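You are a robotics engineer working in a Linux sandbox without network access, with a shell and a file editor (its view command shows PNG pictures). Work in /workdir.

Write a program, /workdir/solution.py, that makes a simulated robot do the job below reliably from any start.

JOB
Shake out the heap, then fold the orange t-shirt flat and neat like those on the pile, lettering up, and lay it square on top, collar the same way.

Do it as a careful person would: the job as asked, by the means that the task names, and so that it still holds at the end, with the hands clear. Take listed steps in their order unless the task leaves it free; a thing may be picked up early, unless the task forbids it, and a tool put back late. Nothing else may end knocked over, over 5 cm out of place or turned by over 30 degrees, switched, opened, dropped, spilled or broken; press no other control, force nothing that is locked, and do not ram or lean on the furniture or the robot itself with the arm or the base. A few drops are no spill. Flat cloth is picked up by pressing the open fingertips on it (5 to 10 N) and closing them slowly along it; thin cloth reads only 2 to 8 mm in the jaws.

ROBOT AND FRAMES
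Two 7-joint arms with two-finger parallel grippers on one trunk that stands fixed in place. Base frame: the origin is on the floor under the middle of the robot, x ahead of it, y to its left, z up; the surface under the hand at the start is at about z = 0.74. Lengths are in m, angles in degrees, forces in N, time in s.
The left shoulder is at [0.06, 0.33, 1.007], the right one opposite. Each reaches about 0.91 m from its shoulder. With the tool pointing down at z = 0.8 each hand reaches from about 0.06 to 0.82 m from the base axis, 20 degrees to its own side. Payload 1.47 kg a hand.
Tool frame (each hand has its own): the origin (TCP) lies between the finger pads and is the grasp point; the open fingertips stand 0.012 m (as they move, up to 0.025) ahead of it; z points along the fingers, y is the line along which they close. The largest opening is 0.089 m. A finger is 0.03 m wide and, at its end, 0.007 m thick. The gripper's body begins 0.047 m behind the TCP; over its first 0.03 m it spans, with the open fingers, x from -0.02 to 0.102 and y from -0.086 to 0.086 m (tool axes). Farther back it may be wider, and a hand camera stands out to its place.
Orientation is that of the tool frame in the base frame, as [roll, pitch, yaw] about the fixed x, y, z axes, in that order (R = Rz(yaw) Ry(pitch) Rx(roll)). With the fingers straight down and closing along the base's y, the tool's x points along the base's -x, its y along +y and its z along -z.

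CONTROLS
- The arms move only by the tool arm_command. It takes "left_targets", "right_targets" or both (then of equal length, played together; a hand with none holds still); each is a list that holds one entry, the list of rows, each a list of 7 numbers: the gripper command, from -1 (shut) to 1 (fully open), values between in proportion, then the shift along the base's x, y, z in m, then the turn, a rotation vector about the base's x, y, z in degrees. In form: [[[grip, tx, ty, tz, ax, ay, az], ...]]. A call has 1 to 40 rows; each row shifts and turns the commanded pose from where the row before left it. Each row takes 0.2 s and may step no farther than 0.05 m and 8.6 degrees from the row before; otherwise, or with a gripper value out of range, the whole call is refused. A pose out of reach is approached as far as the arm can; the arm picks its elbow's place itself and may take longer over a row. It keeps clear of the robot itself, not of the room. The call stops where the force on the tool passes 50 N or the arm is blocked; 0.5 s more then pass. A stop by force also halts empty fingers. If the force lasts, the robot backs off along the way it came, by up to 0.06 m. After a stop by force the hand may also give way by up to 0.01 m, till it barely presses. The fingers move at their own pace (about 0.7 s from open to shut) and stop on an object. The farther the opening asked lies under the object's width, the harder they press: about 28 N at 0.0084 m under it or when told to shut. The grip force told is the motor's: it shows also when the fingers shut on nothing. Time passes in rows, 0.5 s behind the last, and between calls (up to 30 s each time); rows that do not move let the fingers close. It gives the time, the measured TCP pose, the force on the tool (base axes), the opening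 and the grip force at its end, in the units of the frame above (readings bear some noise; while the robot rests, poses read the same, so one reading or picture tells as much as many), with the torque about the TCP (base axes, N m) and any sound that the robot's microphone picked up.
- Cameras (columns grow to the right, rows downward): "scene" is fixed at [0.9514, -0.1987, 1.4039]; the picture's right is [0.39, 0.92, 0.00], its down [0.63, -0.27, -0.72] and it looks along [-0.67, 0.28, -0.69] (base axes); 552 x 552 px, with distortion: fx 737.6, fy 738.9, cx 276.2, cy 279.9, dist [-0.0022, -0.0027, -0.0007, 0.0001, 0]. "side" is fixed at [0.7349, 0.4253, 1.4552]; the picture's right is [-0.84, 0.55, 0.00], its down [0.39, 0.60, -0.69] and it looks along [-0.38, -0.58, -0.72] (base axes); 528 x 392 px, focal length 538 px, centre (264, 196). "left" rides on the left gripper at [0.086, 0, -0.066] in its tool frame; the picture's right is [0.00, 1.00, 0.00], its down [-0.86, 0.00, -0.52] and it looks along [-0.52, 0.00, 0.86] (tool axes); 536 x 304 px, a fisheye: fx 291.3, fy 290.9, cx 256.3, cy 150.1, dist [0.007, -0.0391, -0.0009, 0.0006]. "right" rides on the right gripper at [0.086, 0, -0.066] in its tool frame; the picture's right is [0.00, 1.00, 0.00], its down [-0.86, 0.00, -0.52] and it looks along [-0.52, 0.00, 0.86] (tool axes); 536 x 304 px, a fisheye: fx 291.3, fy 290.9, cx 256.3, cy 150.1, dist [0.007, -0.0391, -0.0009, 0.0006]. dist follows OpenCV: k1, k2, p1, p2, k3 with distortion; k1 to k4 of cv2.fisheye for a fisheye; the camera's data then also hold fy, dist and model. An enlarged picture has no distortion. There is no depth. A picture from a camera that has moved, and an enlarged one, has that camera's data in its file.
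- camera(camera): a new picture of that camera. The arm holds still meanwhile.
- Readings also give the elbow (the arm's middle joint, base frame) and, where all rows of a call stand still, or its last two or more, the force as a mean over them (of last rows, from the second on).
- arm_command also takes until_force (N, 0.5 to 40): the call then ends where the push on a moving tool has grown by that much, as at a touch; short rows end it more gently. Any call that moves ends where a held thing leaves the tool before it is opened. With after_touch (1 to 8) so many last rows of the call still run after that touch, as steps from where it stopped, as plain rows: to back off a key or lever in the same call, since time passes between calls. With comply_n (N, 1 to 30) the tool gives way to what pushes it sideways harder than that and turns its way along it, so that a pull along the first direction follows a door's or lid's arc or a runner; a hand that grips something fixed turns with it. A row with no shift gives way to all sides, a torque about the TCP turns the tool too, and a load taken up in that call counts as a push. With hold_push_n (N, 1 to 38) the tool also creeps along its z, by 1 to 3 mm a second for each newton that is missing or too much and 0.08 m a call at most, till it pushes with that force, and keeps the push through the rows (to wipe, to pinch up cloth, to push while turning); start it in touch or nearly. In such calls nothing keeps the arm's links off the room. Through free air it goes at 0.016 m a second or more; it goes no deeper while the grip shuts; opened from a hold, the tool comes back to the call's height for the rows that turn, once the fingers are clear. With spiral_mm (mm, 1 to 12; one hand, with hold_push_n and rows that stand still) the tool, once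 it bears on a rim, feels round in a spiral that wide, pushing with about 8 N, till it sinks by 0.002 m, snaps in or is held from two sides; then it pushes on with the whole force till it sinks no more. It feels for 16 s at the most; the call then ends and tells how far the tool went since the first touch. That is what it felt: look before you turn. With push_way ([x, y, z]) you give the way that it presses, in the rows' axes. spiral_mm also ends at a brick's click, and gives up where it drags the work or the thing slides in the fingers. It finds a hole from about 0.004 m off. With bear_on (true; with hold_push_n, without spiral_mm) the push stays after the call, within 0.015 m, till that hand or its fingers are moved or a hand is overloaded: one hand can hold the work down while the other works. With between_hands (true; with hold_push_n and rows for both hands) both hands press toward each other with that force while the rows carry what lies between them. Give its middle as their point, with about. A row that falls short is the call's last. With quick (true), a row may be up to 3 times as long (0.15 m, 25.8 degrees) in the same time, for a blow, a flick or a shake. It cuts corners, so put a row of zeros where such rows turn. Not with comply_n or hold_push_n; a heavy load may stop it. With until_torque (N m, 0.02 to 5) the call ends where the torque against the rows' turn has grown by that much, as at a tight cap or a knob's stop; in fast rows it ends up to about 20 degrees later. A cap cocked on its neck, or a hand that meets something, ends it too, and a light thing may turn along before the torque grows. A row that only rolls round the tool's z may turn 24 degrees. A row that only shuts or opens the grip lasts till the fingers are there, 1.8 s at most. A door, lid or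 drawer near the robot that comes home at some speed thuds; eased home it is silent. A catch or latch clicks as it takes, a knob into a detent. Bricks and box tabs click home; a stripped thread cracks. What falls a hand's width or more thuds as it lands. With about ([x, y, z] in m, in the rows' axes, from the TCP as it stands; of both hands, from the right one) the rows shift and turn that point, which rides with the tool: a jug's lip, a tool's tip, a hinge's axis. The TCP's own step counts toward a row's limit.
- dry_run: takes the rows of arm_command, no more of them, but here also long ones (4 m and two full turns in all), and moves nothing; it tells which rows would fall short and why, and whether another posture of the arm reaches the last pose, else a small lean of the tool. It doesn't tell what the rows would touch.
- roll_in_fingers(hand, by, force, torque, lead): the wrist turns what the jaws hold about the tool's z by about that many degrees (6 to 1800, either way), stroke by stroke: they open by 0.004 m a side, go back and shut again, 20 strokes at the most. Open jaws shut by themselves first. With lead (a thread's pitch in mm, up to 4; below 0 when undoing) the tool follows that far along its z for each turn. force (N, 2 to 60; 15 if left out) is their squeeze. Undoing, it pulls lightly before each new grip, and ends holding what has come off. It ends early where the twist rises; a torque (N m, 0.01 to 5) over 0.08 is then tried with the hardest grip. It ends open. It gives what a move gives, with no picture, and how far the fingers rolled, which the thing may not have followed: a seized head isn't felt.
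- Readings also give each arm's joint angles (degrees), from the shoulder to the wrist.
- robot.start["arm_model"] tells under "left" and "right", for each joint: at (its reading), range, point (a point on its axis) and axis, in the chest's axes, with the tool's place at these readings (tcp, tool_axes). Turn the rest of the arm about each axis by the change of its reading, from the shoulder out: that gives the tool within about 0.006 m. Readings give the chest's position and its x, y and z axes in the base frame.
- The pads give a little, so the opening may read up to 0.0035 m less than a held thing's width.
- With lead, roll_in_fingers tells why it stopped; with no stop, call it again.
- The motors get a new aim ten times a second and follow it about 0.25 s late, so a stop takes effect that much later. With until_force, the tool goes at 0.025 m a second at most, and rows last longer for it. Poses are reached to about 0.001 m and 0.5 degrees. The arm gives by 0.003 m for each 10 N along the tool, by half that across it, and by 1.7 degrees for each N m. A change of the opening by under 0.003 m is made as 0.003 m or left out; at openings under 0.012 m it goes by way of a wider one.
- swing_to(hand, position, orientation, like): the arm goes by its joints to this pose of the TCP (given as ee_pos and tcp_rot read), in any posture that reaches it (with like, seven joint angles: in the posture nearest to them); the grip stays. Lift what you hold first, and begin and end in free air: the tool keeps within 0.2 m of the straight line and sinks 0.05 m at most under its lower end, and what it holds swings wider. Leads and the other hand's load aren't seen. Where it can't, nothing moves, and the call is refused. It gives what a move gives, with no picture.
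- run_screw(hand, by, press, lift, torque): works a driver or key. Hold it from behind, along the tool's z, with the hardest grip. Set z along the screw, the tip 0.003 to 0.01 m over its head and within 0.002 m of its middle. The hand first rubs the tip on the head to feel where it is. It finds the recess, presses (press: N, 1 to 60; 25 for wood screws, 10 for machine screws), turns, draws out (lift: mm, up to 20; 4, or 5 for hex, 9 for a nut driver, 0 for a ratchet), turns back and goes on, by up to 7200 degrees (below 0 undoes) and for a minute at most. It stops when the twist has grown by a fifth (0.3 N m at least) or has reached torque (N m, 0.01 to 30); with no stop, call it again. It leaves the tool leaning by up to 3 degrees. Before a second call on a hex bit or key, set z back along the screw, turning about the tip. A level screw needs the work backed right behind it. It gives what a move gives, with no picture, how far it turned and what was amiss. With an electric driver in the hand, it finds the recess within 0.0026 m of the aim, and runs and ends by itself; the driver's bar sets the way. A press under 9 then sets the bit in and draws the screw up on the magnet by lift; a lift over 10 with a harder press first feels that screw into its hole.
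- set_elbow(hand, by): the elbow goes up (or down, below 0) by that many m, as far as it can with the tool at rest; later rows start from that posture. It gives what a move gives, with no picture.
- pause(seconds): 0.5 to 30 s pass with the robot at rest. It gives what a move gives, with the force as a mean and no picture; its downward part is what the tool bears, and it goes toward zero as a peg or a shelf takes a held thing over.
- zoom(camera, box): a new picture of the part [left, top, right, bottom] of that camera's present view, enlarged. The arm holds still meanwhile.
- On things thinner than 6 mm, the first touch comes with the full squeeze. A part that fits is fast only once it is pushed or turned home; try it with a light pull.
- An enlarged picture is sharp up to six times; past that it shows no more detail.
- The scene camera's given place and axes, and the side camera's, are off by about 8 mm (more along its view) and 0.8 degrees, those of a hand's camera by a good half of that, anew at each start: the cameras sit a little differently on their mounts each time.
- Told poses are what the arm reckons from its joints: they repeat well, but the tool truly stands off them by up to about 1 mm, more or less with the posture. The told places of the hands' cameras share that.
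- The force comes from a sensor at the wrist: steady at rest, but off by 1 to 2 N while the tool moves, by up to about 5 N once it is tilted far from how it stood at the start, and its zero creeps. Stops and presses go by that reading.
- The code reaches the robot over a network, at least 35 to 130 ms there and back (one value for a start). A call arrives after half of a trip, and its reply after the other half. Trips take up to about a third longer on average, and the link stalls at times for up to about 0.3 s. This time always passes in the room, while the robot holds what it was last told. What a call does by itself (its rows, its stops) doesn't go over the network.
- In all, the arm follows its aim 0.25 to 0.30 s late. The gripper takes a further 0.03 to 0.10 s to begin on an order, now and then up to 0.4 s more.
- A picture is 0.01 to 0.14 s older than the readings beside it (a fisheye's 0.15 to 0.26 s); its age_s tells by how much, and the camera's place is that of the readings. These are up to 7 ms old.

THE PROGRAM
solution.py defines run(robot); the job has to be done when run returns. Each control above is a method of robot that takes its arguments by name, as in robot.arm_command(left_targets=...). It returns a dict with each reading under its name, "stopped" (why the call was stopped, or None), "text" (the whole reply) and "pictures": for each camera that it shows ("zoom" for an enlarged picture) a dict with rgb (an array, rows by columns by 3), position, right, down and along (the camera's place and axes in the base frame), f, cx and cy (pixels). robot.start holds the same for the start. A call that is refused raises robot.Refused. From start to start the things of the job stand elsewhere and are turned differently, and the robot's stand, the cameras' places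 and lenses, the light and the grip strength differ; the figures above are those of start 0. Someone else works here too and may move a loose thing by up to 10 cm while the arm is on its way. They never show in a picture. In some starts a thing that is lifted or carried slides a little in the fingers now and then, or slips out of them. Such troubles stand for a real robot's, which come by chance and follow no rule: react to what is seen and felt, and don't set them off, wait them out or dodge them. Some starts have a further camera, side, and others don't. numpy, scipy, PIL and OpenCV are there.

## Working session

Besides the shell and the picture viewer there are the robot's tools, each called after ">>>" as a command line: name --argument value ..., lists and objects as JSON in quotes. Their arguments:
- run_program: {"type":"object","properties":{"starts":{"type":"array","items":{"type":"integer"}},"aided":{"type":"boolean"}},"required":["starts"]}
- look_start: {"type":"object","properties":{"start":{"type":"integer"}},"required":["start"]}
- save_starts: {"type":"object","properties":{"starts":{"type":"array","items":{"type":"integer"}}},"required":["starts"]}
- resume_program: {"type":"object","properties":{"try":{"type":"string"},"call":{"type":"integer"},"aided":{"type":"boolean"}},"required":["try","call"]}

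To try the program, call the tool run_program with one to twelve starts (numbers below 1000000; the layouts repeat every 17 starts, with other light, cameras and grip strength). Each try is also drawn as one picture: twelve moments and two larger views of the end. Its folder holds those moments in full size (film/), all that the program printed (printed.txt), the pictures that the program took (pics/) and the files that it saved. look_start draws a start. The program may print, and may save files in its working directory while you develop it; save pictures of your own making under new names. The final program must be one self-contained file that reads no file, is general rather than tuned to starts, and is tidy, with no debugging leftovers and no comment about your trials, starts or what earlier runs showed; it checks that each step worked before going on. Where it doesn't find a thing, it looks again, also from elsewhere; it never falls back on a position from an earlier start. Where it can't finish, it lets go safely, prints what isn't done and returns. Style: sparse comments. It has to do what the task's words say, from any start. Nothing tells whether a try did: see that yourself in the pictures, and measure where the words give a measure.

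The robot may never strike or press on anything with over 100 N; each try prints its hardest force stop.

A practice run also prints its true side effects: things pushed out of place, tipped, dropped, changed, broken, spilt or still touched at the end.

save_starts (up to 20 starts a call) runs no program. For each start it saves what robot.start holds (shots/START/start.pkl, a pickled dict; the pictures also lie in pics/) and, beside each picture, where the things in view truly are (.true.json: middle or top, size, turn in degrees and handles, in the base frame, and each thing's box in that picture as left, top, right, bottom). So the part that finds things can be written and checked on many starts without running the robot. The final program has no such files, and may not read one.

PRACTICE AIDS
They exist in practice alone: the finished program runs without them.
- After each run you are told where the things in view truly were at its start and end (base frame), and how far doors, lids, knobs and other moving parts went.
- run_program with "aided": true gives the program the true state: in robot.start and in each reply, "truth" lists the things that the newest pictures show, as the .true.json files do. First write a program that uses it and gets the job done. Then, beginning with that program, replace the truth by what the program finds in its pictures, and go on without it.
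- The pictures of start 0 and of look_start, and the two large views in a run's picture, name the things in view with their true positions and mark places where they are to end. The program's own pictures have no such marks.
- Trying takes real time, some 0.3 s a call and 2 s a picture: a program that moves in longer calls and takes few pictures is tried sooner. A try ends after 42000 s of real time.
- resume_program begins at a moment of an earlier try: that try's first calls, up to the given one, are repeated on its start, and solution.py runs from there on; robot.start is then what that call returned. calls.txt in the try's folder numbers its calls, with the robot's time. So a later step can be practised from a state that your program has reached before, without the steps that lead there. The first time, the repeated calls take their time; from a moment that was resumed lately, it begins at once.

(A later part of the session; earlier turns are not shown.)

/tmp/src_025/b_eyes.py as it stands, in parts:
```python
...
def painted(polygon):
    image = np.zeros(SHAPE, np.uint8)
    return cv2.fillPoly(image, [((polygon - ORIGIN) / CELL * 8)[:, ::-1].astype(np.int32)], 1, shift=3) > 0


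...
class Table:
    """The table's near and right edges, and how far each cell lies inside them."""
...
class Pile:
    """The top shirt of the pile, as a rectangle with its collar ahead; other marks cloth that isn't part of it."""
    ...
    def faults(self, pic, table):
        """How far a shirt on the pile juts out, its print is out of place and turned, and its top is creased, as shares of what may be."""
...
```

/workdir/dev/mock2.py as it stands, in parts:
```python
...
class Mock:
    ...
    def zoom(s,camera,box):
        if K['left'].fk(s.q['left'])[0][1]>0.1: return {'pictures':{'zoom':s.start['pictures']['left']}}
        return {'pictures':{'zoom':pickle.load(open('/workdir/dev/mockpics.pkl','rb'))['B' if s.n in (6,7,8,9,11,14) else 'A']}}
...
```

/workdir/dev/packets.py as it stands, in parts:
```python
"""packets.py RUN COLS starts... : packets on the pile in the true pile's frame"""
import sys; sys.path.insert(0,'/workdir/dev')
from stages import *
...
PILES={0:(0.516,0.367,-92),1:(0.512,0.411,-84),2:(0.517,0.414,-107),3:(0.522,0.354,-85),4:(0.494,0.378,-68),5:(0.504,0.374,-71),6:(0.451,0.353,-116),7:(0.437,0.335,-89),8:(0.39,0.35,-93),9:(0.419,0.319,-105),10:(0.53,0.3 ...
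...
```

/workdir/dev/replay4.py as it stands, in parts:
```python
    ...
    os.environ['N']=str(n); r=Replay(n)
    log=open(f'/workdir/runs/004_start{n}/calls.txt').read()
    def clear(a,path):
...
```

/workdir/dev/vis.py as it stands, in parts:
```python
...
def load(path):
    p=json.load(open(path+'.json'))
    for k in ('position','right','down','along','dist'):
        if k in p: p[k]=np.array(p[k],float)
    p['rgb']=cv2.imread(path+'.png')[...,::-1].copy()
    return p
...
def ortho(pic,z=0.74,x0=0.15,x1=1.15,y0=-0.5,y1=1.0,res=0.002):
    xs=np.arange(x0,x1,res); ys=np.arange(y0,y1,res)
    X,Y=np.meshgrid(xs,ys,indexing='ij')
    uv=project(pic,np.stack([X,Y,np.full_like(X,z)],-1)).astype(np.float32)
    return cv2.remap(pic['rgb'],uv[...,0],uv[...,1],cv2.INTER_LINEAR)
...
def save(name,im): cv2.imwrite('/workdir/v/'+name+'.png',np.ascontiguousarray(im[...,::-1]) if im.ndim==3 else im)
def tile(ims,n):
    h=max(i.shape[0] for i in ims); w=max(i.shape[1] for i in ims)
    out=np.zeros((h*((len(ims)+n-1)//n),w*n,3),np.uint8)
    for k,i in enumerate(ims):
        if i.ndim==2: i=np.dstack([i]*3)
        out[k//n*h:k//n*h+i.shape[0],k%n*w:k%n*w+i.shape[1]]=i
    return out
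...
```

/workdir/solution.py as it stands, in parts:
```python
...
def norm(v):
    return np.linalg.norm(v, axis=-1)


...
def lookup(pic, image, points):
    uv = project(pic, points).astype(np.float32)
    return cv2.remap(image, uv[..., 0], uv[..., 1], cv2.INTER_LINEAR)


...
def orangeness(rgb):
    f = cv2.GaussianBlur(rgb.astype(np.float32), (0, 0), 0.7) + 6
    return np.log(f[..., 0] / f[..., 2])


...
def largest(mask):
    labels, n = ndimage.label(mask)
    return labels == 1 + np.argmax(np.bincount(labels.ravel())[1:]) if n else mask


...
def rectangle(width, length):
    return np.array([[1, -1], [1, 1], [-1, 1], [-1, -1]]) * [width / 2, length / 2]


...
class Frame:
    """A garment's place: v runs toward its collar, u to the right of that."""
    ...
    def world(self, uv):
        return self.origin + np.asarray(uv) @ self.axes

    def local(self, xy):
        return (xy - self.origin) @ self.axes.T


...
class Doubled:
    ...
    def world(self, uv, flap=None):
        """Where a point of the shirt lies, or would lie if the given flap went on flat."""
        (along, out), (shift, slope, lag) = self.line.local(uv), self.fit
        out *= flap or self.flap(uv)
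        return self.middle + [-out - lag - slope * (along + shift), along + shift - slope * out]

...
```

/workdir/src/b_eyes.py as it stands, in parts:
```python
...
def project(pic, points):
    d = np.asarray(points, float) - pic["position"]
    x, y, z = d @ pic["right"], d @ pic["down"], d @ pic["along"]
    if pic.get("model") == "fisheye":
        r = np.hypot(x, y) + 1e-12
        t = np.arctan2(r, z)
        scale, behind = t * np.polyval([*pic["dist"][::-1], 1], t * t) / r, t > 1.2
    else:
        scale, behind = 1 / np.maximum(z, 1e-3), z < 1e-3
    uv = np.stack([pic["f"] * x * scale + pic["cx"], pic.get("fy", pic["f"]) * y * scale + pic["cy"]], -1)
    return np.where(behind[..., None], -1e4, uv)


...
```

View /workdir/runs/025_start100/film.png

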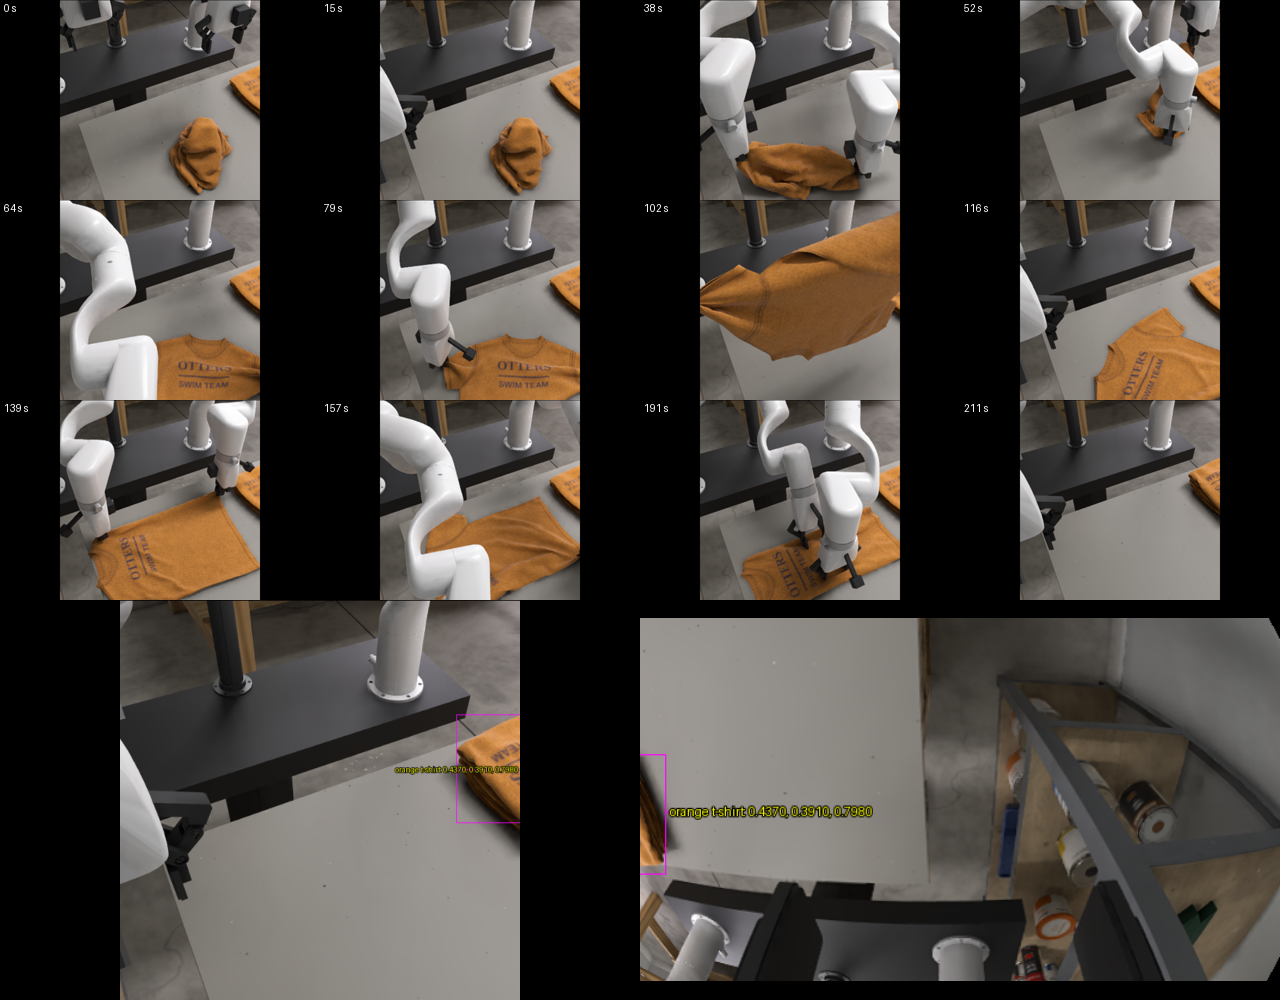

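```bash
cd /workdir; cat > dev/final.py <<'E'
"""final.py RUN COLS starts... : last overhead picture of the pile, in the true pile's frame"""
import sys,glob,re; sys.path.insert(0,'/workdir/dev'); sys.path.insert(0,'/workdir')
import numpy as np, cv2, vis
from packets import PILES
import solution as S
def local_view(pic,fr,z,res,half=0.16):
    V,U=np.meshgrid(np.arange(half,-half,-res),np.arange(-half,half,res),indexing='ij')
    im=S.lookup(pic,pic['rgb'],np.dstack([fr.world(np.dstack([U,V])),U*0+z])).copy()
    return im,lambda uv:(int(round((uv[0]+half)/res)),int(round((half-uv[1])/res))),U,V
ims=[]
for n in sys.argv[3:]:
    x,y,a=PILES[int(n)%17]; fr=S.Frame([x,y],a+90)
    Z=[vis.load(f[:-5]) for f in sorted(glob.glob(f'/workdir/runs/{sys.argv[1]}_start{n}/pics/*_zoom.json'))]
    before,after=Z[-3],Z[-2]
    res=0.0008; ext={}
    for name,p,z in (('pile',before,0.772),('end',after,0.792)):
        im,to,U,V=local_view(p,fr,z,res)
        o=S.orangeness(im); m=S.largest(S.ndimage.binary_opening(S.ndimage.binary_fill_holes(o>np.percentile(o,5)+0.55),iterations=4))
        ext[name]=np.array([U[m].min(),U[m].max(),V[m].min(),V[m].max()])
    cv2.rectangle(im,to(ext['pile'][[0,2]]),to(ext['pile'][[1,3]]),(0,255,0),1)
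    print(n,'pile L R back front',np.round(ext['pile']*1000),'end',np.round(ext['end']*1000),'outward',np.round((ext['end']-ext['pile'])*[-1,1,-1,1]*1000))
    cv2.putText(im,f's{n}',(3,14),0,0.5,(255,255,0),1); ims.append(im)
vis.save('t',vis.tile(ims,int(sys.argv[2])))
E
python3 dev/final.py 025 4 $(seq 100 111)
python3 - <<'E'
import sys; sys.path.insert(0,'/workdir/dev'); sys.path.insert(0,'/workdir')
import numpy as np, solution as S
from packets import PILES
E={100:([0.437,0.391,0.798],[[0.544,0.436],[0.558,0.353],[0.486,0.432],[0.475,0.428]],[0.549,0.397]),
101:([0.458,0.324,0.796],[[0.577,0.363],[0.552,0.283],[0.536,0.344],[0.508,0.296]],[0.57,0.306]),
102:([0.508,0.366,0.796],[[0.62,0.395],[0.609,0.338],[0.554,0.414],[0.544,0.368]],[0.623,0.367]),
103:([0.495,0.412,0.796],[[0.597,0.45],[0.598,0.362],[0.523,0.452],[0.53,0.403]],[0.616,0.42]),
104:([0.503,0.416,0.798],[[0.609,0.417],[0.565,0.372],[0.57,0.426],[0.542,0.416]],[0.609,0.372]),
105:([0.51,0.356,0.798],[[0.608,0.409],[0.601,0.289],[0.565,0.386],[0.547,0.378]],[0.624,0.359]),
106:([0.478,0.372,0.796],[[0.562,0.435],[0.616,0.329],[0.532,0.406],[0.525,0.383]],[0.592,0.422]),
107:([0.494,0.372,0.796],[[0.581,0.444],[0.617,0.376],[0.521,0.429],[0.533,0.378]],[0.609,0.403]),
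108:([0.44,0.361,0.799],[[0.524,0.351],[0.505,0.288],[0.497,0.384],[0.485,0.322]],[0.541,0.311]),
109:([0.429,0.332,0.796],[[0.522,0.364],[0.545,0.28],[0.49,0.367],[0.468,0.29]],[0.547,0.332]),
110:([0.386,0.355,0.797],[[0.498,0.395],[0.487,0.277],[0.447,0.393],[0.443,0.308]],[0.5,0.351]),
111:([0.413,0.328,0.799],[[0.511,0.334],[0.468,0.248],[0.456,0.34],[0.479,0.285]],[0.525,0.295])}
for n,(c,k,neck) in E.items():
    x,y,a=PILES[n%17]; fr=S.Frame([x,y],a+90); L=lambda p:np.round(fr.local(np.array(p))*1000).astype(int).tolist()
    print(n,'centre',L(c[:2]),'neck',L(neck),'corners',L(k))
E
```

```text
100 pile L R back front [-109.  101. -121.  114.] end [-111.  111. -127.  122.] outward [ 2. 10.  6.  7.]
101 pile L R back front [ -97.  114. -108.  126.] end [ -91.  130. -117.  134.] outward [-6. 16.  9.  7.]
102 pile L R back front [ -98.  110. -118.  114.] end [ -96.  113. -121.  124.] outward [-2.  2.  2. 10.]
103 pile L R back front [-109.   98. -119.  112.] end [-111.   96. -132.  112.] outward [ 2. -2. 13.  0.]
104 pile L R back front [-106.  102. -117.  116.] end [-102.  108. -128.  119.] outward [-3.  6. 11.  3.]
105 pile L R back front [-110.   98. -126.  106.] end [-115.  107. -135.  110.] outward [ 6. 10. 10.  3.]
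106 pile L R back front [-102.  104. -119.  110.] end [-114.  118. -134.  114.] outward [13. 14. 15.  4.]
107 pile L R back front [ -94.  114. -117.  117.] end [ -97.  118. -121.  125.] outward [3. 3. 4. 8.]
108 pile L R back front [-106.  105. -114.  121.] end [-105.   99. -130.  118.] outward [-2. -6. 16. -2.]
109 pile L R back front [-105.  103. -117.  115.] end [-103.  110. -123.  123.] outward [-2.  7.  6.  8.]
110 pile L R back front [ -98.  111. -107.  124.] end [-106.  112. -112.  130.] outward [8. 1. 5. 6.]
111 pile L R back front [-107.  101. -118.  114.] end [-122.   96. -126.  121.] outward [14. -5.  9.  6.]
100 centre [0, -12] neck [10, 100] corners [[-29, 100], [55, 102], [-33, 42], [-31, 31]]
101 centre [5, -5] neck [7, 108] corners [[-50, 107], [32, 93], [-26, 69], [26, 48]]
102 centre [1, -8] neck [-4, 107] corners [[-32, 103], [26, 94], [-48, 36], [-2, 28]]
103 centre [-3, -17] neck [2, 104] corners [[-30, 89], [58, 80], [-40, 15], [10, 17]]
104 centre [2, -14] neck [13, 100] corners [[-30, 87], [26, 58], [-27, 47], [-9, 23]]
105 centre [-3, -12] neck [4, 102] corners [[-47, 90], [72, 73], [-28, 46], [-22, 27]]
106 centre [0, -17] neck [-4, 107] corners [[-27, 84], [91, 95], [-12, 46], [7, 31]]
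107 centre [-1, -10] neck [7, 109] corners [[-41, 96], [35, 107], [-46, 34], [6, 29]]
108 centre [-2, -13] neck [-2, 99] corners [[-30, 66], [35, 77], [-48, 28], [13, 44]]
109 centre [3, -8] neck [5, 110] corners [[-28, 85], [57, 107], [-31, 54], [46, 30]]
110 centre [-5, -4] neck [-7, 110] corners [[-51, 105], [68, 101], [-46, 55], [39, 55]]
111 centre [-7, -8] neck [-4, 109] corners [[-38, 85], [56, 66], [-30, 30], [17, 67]]
```

View /workdir/v/t.png

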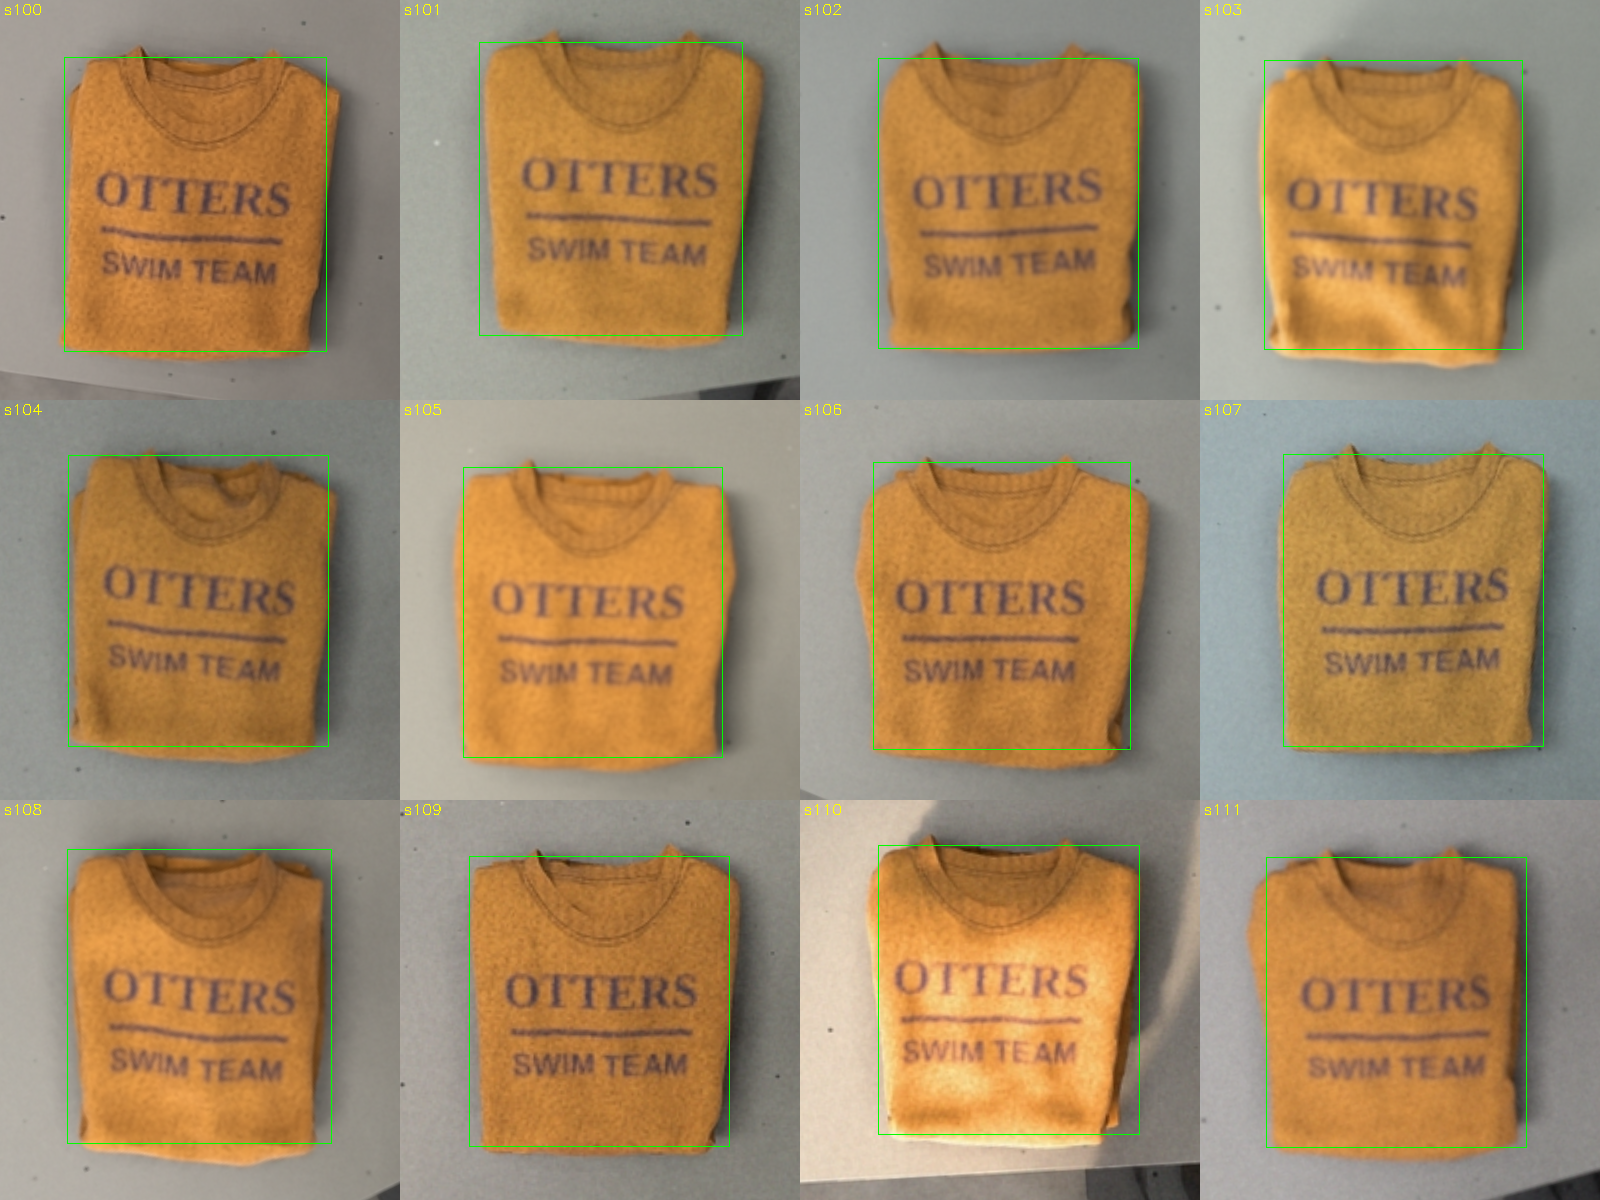

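```bash
cd /workdir; cmp solution.py dev/solution_025.py && echo "solution.py unchanged"; cat > dev/calib.py <<'E'
"""picture measure of a packet against its true rectangle, on an aided run"""
import sys,re; sys.path.insert(0,'/workdir/dev'); sys.path.insert(0,'/workdir')
import numpy as np, glob
from stages import load
from packets import PILES
import solution as S
def extent(p,fr,z,res=0.0008,half=0.16):
    V,U=np.meshgrid(np.arange(half,-half,-res),np.arange(-half,half,res),indexing='ij')
    im=S.lookup(p,p['rgb'],np.dstack([fr.world(np.dstack([U,V])),U*0+z]))
    o=S.orangeness(im); m=S.largest(S.ndimage.binary_opening(S.ndimage.binary_fill_holes(o>np.percentile(o,5)+0.55),iterations=4))
    return np.array([U[m].min(),U[m].max(),V[m].min(),V[m].max()])
for d in sorted(glob.glob('/workdir/runs/022_start*')):
    n=d.split('start')[1]; calls,dump,pics,log=load('022',n); x,y,a=PILES[int(n)%17]; fr=S.Frame([x,y],a+90)
    for m in re.finditer(r'\[(\d+) t=[^\n]*zoom[^\n]*\n(?:[^\[][^\n]*\n)*?  = faults ([^\n]*)',log):
        i=next(i for i,x in enumerate(pics) if x[0]==int(m[1])); k,p,t=pics[i]
        e=extent(p,fr,0.792); b=extent(pics[i-1][1],fr,0.772)
        u=next(u for u in t if u['name']=='orange t-shirt'); C=fr.local(np.array(u['corners'])[:,:2])
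        print(n,'seen size',np.round(1000*np.array([e[1]-e[0],e[3]-e[2]])),'true sides',np.round(1000*S.norm(C-np.roll(C,1,0)))[:2],'seen outward',np.round((e-b)*[-1,1,-1,1]*1000),'true corners',np.round(C*1000).astype(int).tolist())
print({k:v for k,v in u.items()})
print([v for v in pics[i-1][2] if 'folded' in v['name']][:1])
E
python3 dev/calib.py
```

```text
solution.py unchanged
51 seen size [204. 245.] true sides [199. 185.] seen outward [  2. -10.   2.   6.] true corners [[-85, -110], [100, -105], [93, 110], [-77, 88]]
53 seen size [206. 253.] true sides [188. 216.] seen outward [-2. -3. 16.  0.] true corners [[90, -114], [87, 102], [-94, 93], [-97, -126]]
54 seen size [216. 247.] true sides [216. 195.] seen outward [ 5.  5.  6. 10.] true corners [[-99, -111], [96, -115], [109, 104], [-104, 105]]
55 seen size [221. 248.] true sides [220. 174.] seen outward [10.  2.  6.  9.] true corners [[-92, -124], [81, -116], [103, 98], [-108, 95]]
56 seen size [229. 241.] true sides [225. 202.] seen outward [ 7. 18.  6.  6.] true corners [[-103, -119], [98, -116], [124, 86], [-99, 106]]
57 seen size [216. 246.] true sides [191. 213.] seen outward [-3. 12. 13.  2.] true corners [[95, -119], [119, 93], [-87, 102], [-96, -118]]
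58 seen size [233. 254.] true sides [209. 189.] seen outward [15.  6. 11.  6.] true corners [[-104, -112], [85, -120], [111, 99], [-120, 96]]
61 seen size [219. 244.] true sides [186. 192.] seen outward [ 8.  3. 15. -5.] true corners [[98, -104], [104, 87], [-88, 86], [-87, -124]]
62 seen size [209. 249.] true sides [209. 182.] seen outward [ 3. -4. 10.  5.] true corners [[-98, -113], [84, -115], [95, 105], [-97, 96]]
64 seen size [219. 250.] true sides [212. 177.] seen outward [11. -3. 11.  2.] true corners [[-98, -119], [79, -122], [98, 87], [-114, 93]]
67 seen size [214. 249.] true sides [184. 220.] seen outward [ 7. -4. 12.  1.] true corners [[81, -118], [91, 102], [-98, 104], [-103, -116]]
69 seen size [214. 246.] true sides [217. 184.] seen outward [-6. 13.  3. 12.] true corners [[-99, -107], [85, -117], [101, 107], [-92, 109]]
{'name': 'orange t-shirt', 'centre': [0.504, 0.409, 0.796], 'corners': [[0.395, 0.498, 0.788], [0.405, 0.314, 0.797], [0.629, 0.322, 0.784], [0.611, 0.514, 0.798]], 'top_z': 0.817, 'own_corners': [[0.61, 0.441, 0.789], [0.633, 0.331, 0.788], [0.544, 0.455, 0.797], [0.544, 0.412, 0.792]], 'lies_open': 0.26, 'neck': [0.618, 0.42, 0.787]}
[]
```

```bash
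cd /workdir; cat > dev/sheet.py <<'E'
"""sheet.py RUN START COLS : all overhead pictures of a tidy try"""
import sys,glob; sys.path.insert(0,'/workdir/dev')
import numpy as np, cv2, vis
d=f'/workdir/runs/{sys.argv[1]}_start{sys.argv[2]}'
T=[l.split() for l in open(d+'/calls.txt') if l[0].isdigit()]
Z=[t for t in T if t[3]=='zoom']; F=sorted(glob.glob(d+'/pics/*_zoom.json')); assert len(Z)==len(F),(len(Z),len(F))
ims=[]
for t,f in list(zip(Z,F))[2:]:
    im=vis.ortho(vis.load(f[:-5]),0.75,0.2,0.92,-0.34,0.56,0.003)[::-1,::-1].copy()
    cv2.putText(im,f'c{t[0]} {t[1]}s',(3,14),0,0.5,(255,255,0),1); ims.append(im)
vis.save('s'+sys.argv[2],vis.tile(ims,int(sys.argv[3])))
E
for n in 107 109 110; do python3 dev/sheet.py 025 $n 6; done; for n in $(seq 100 111); do echo $n pauses: $(grep pause runs/025_start$n/calls.txt | awk '{print "c"$1"@"$2}'); done; head -5 runs/025_start110/calls.txt
```

```text
100 pauses:
101 pauses:
102 pauses:
103 pauses:
104 pauses:
105 pauses:
106 pauses:
107 pauses: c102@260.0 c118@283.2
108 pauses:
109 pauses:
110 pauses: c91@244.8 c190@501.7 c209@532.8
111 pauses:
1 2.3 s arm_command
2 6.8 s swing_to
3 8.8 s arm_command
4 8.9 s zoom
5 11.5 s arm_command
```

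View /workdir/v/s107.png

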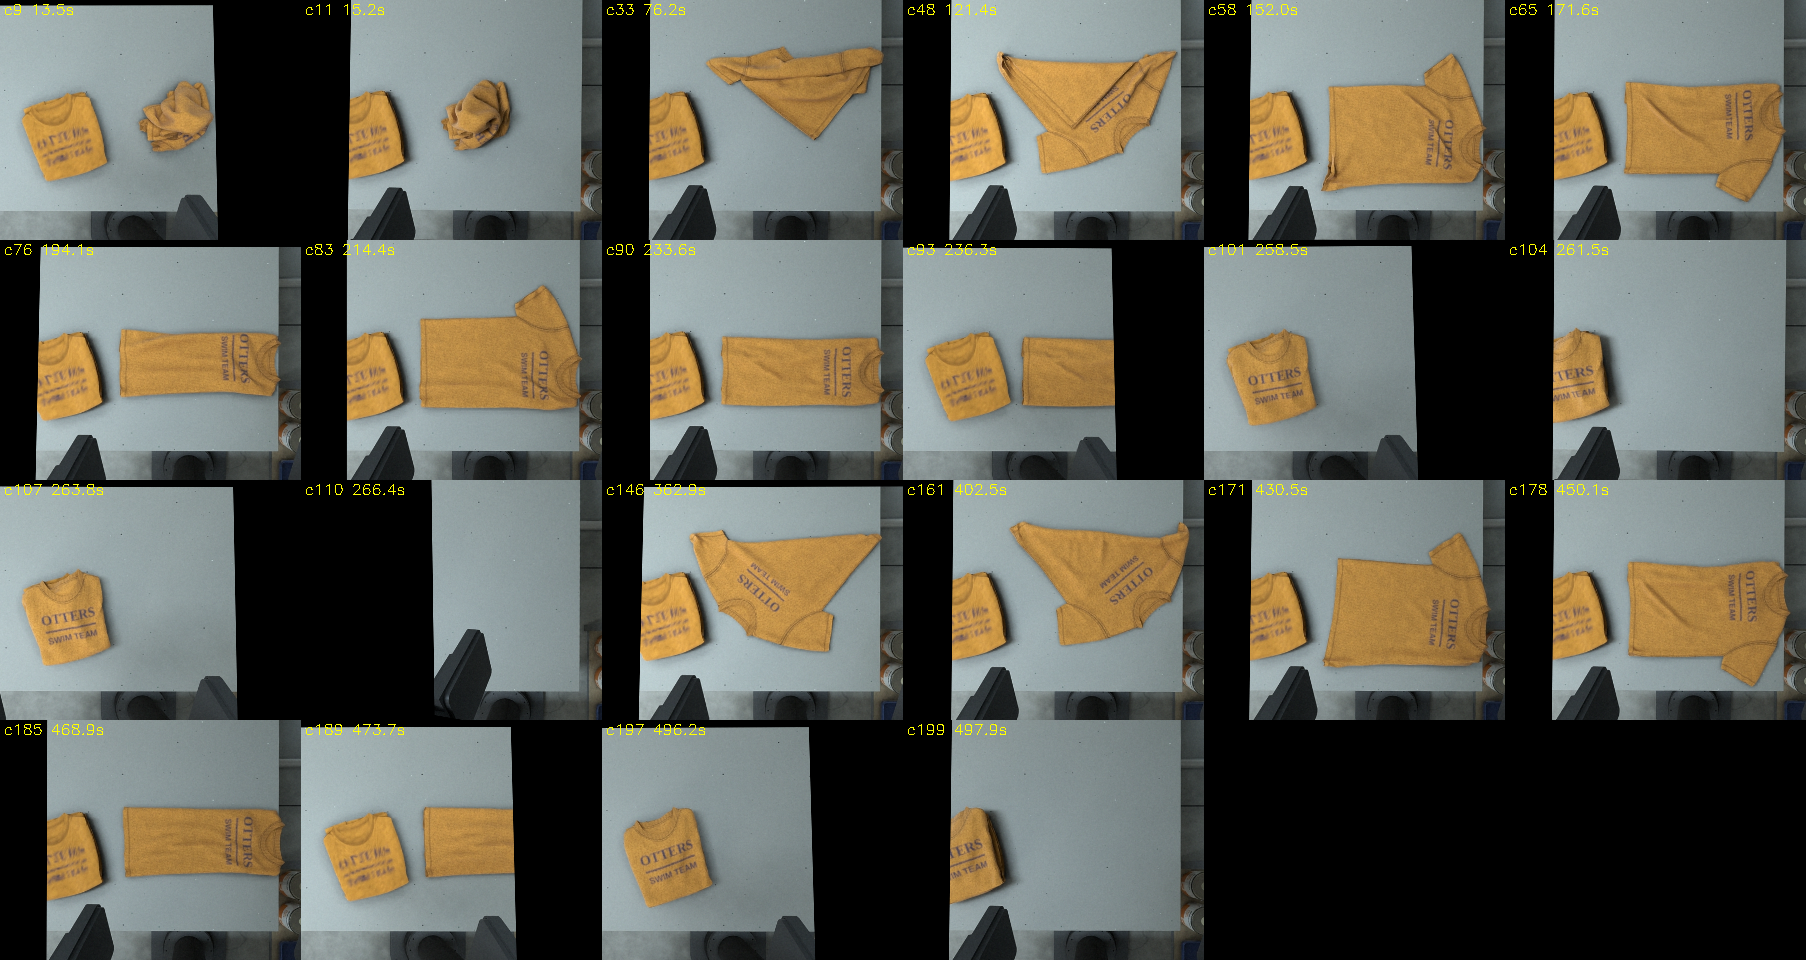

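View /workdir/v/s110.png

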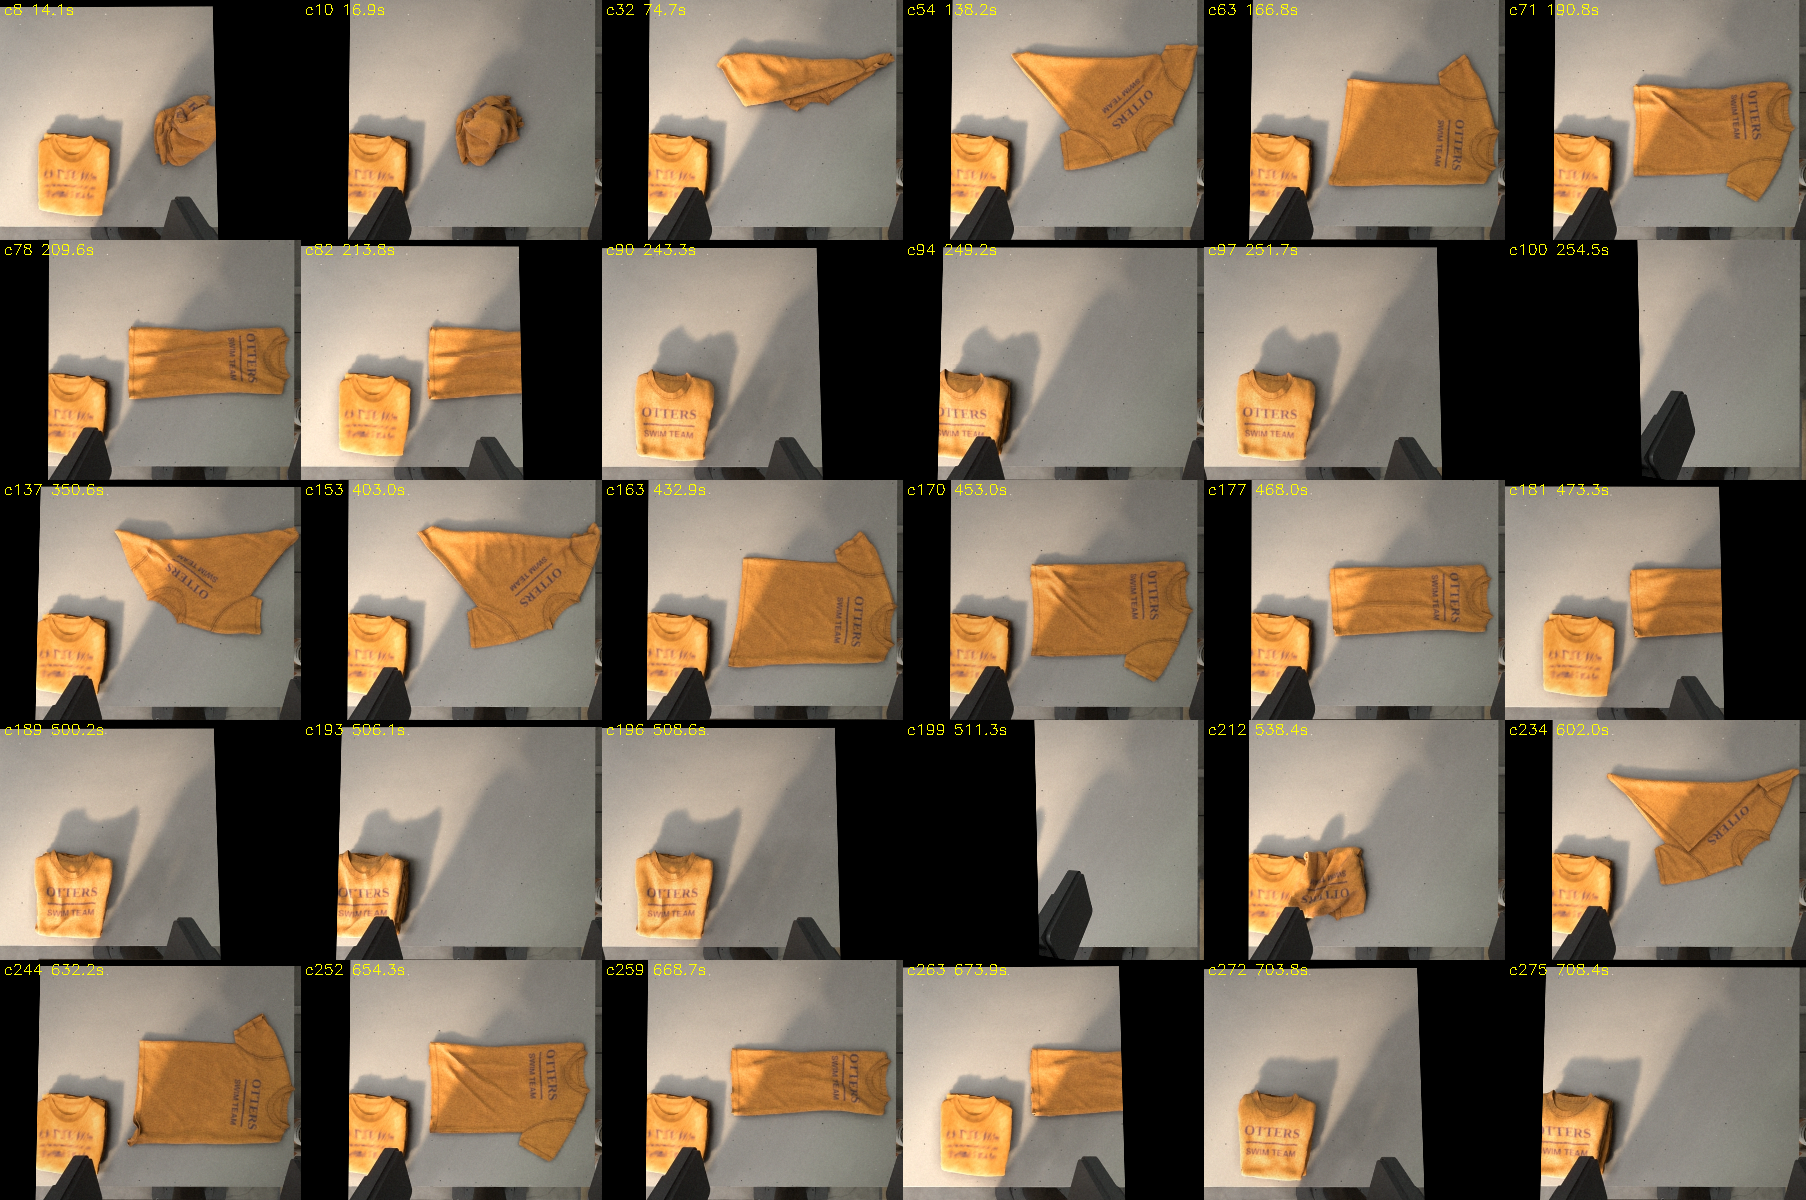

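View /workdir/v/s109.png

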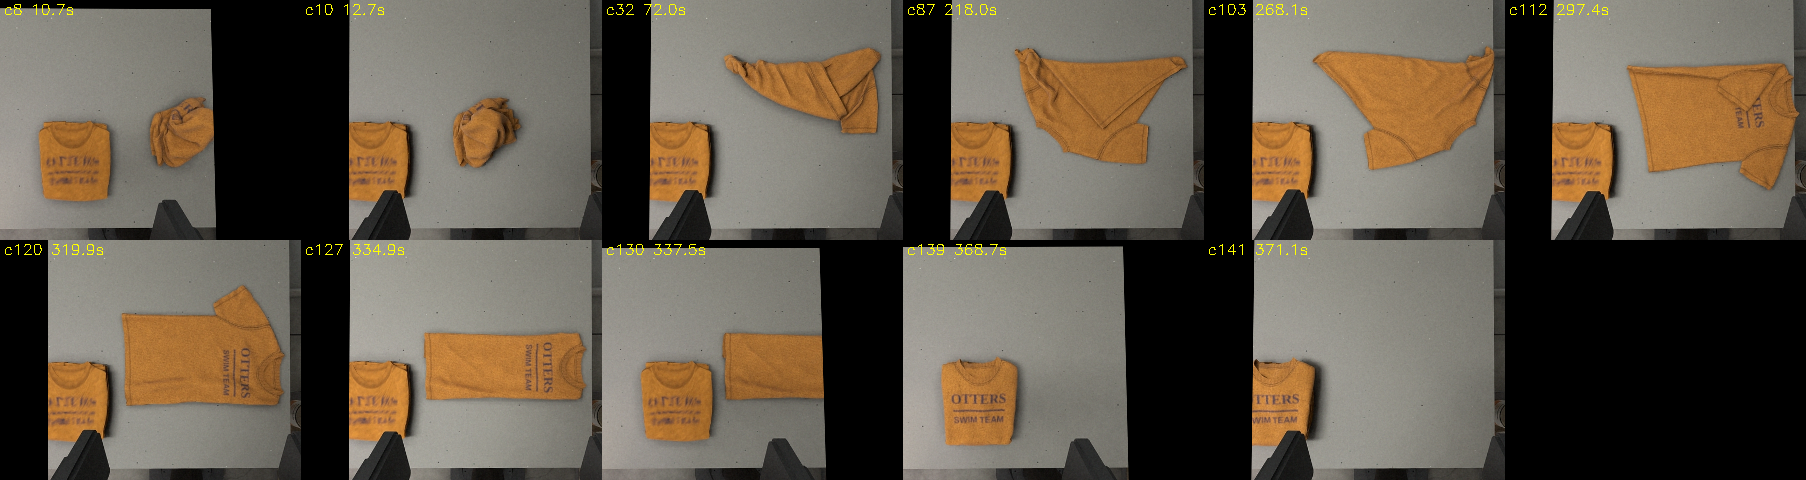

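```bash
cd /workdir; cat > dev/refault.py <<'E'
"""refault.py RUN starts : the program's check on every packet it laid, and fill of the bounding rectangle"""
import sys,glob; sys.path.insert(0,'/workdir/dev'); sys.path.insert(0,'/workdir')
import numpy as np, cv2, vis, solution as S
from packets import PILES
def shape(p,fr,z,res=0.0008,half=0.16):
    V,U=np.meshgrid(np.arange(half,-half,-res),np.arange(-half,half,res),indexing='ij')
    im=S.lookup(p,p['rgb'],np.dstack([fr.world(np.dstack([U,V])),U*0+z]))
    o=S.orangeness(im); m=S.largest(S.ndimage.binary_opening(S.ndimage.binary_fill_holes(o>np.percentile(o,5)+0.55),iterations=4))
    w=lambda v:np.ptp(U[m&(abs(V-V[m].mean()-v)<0.004)])
    return im,'%3.0fx%3.0f fill %.2f widths %3.0f/%3.0f/%3.0f'%(1000*np.ptp(U[m]),1000*np.ptp(V[m]),m.sum()*res**2/np.ptp(U[m])/np.ptp(V[m]),*[1000*w(v) for v in (-0.085,0,0.075)])
ims=[]
for n in sys.argv[2:]:
    d=f'/workdir/runs/{sys.argv[1]}_start{n}'; x,y,a=PILES[int(n)%17]; fr=S.Frame([x,y],a+90)
    T=[t for t in (l.split() for l in open(d+'/calls.txt') if l[0].isdigit()) if t[3]=='zoom']
    Z=[vis.load(f[:-5]) for f in sorted(glob.glob(d+'/pics/*_zoom.json'))]
    table=S.Table(Z[1])
    for i in range(4,len(Z)):
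        if Z[i]['position'][1]>0.25 and Z[i-1]['position'][1]>0.25 and float(T[i][1])-float(T[i-1][1])>12:
            pile=S.Pile(Z[i-1],table,S.ndimage.binary_dilation(~S.painted(fr.world(S.rectangle(0.25,0.28))),iterations=1))
            im,s=shape(Z[i],fr,0.792); last=i==len(Z)-2
            print(n,T[i][1],'kept    ' if last else 'REJECTED',np.round(pile.faults(Z[i],table),2),s,'| pile',shape(Z[i-1],fr,0.772)[1])
            if not last: cv2.putText(im,f's{n} {T[i][1]}s',(3,14),0,0.5,(255,255,0),1); ims+=[im,shape(Z[i-1],fr,0.772)[0]]
if ims: vis.save('t',vis.tile(ims,4))
E
python3 dev/refault.py 025 $(seq 100 111); sed -n '100,125p' runs/025_start107/calls.txt | tr '\n' ';'; echo; sed -n '188,213p' runs/025_start110/calls.txt | tr '\n' ';'; ls runs/025_start107/pics | grep png | sed -n '28,50p' | tr '\n' ' '
```

```text
100 208.9 kept     [0.33 0.04 0.1  0.37 0.49] 222x249 fill 0.87 widths 194/204/216 | pile 210x235 fill 0.92 widths 190/206/208
101 236.7 kept     [0.83 0.46 0.18 0.23 0.52] 221x250 fill 0.86 widths 186/206/220 | pile 210x234 fill 0.92 widths 190/206/208
102 239.2 kept     [0.21 0.01 0.28 0.48 0.45] 209x245 fill 0.90 widths 192/203/206 | pile 208x232 fill 0.93 widths 189/204/206
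103 266.8 kept     [0.33 0.41 0.05 0.51 0.87] 207x244 fill 0.90 widths 185/203/205 | pile 206x231 fill 0.92 widths 186/202/204
104 217.1 kept     [0.32 0.13 0.15 0.9  0.62] 210x247 fill 0.88 widths 190/202/210 | pile 208x233 fill 0.92 widths 187/204/206
105 209.7 kept     [0.27 0.18 0.25 0.47 0.48] 222x245 fill 0.89 widths 201/216/217 | pile 207x232 fill 0.92 widths 187/204/205
106 259.6 kept     [0.6  0.47 0.09 0.23 0.53] 233x249 fill 0.85 widths 198/219/228 | pile 206x230 fill 0.92 widths 186/201/203
107 258.5 REJECTED [1.18 0.76 0.52 0.94 0.56] 228x243 fill 0.87 widths 197/210/228 | pile 208x234 fill 0.93 widths 190/206/207
107 496.2 kept     [-0.04  0.04  0.22  0.75  0.52] 214x246 fill 0.90 widths 193/207/213 | pile 208x234 fill 0.93 widths 190/205/207
108 162.2 kept     [0.68 0.13 0.13 0.66 0.58] 204x249 fill 0.91 widths 185/198/202 | pile 211x235 fill 0.92 widths 190/206/209
109 368.7 kept     [0.21 0.14 0.16 0.28 0.55] 214x246 fill 0.89 widths 190/203/213 | pile 208x232 fill 0.92 widths 187/203/206
110 243.3 REJECTED [0.41 0.82 0.06 0.42 1.11] 221x245 fill 0.88 widths 190/213/218 | pile 209x232 fill 0.90 widths 187/205/208
110 500.2 REJECTED [0.25 0.04 0.12 0.92 1.52] 218x240 fill 0.87 widths 179/202/218 | pile 209x231 fill 0.91 widths 187/206/208
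110 703.8 kept     [0.2  0.64 0.17 0.01 1.03] 218x242 fill 0.86 widths 182/203/216 | pile 209x231 fill 0.90 widths 186/205/207
111 207.4 kept     [0.62 0.12 0.02 0.59 0.46] 218x247 fill 0.88 widths 194/206/212 | pile 208x232 fill 0.93 widths 189/204/206
100 258.4 s arm_command;101 258.5 s zoom;102 260.0 s pause;103 261.4 s arm_command;104 261.5 s zoom;105 261.6 s camera;106 263.7 s arm_command;107 263.8 s zoom;108 263.9 s camera;109 266.2 s arm_command;110 266.4 s zoom;111 266.5 s camera;112 269.9 s arm_command;113 272.9 s arm_command;114 278.1 s arm_command;115 278.2 s camera;116 281.7 s arm_command;117 281.8 s camera;118 283.2 s pause;119 285.8 s arm_command;120 290.3 s arm_command;121 290.4 s camera;122 293.2 s arm_command;123 293.3 s camera;124 296.1 s arm_command;125 303.5 s arm_command;
188 500.1 s arm_command;189 500.2 s zoom;190 501.7 s pause;191 504.0 s arm_command;192 506.0 s swing_to;193 506.1 s zoom;194 506.2 s camera;195 508.4 s arm_command;196 508.6 s zoom;197 508.7 s camera;198 511.1 s arm_command;199 511.3 s zoom;200 511.4 s camera;201 514.0 s arm_command;202 517.1 s arm_command;203 523.0 s arm_command;204 523.1 s camera;205 526.0 s arm_command;206 526.1 s camera;207 528.3 s arm_command;208 531.4 s arm_command;209 532.8 s pause;210 535.5 s arm_command;211 538.2 s arm_command;212 538.4 s zoom;213 538.5 s camera;117_zoom.png 118_left.png 120_zoom.png 130_zoom.png 133_zoom.png 134_left.png 136_zoom.png 137_left.png 141_zoom.png 142_left.png 146_right.png 149_right.png 153_right.png 155_right.png 161_left.png 163_left.png 169_right.png 171_right.png 182_zoom.png 183_left.png 187_left.png 189_left.png 199_zoom.png 
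```

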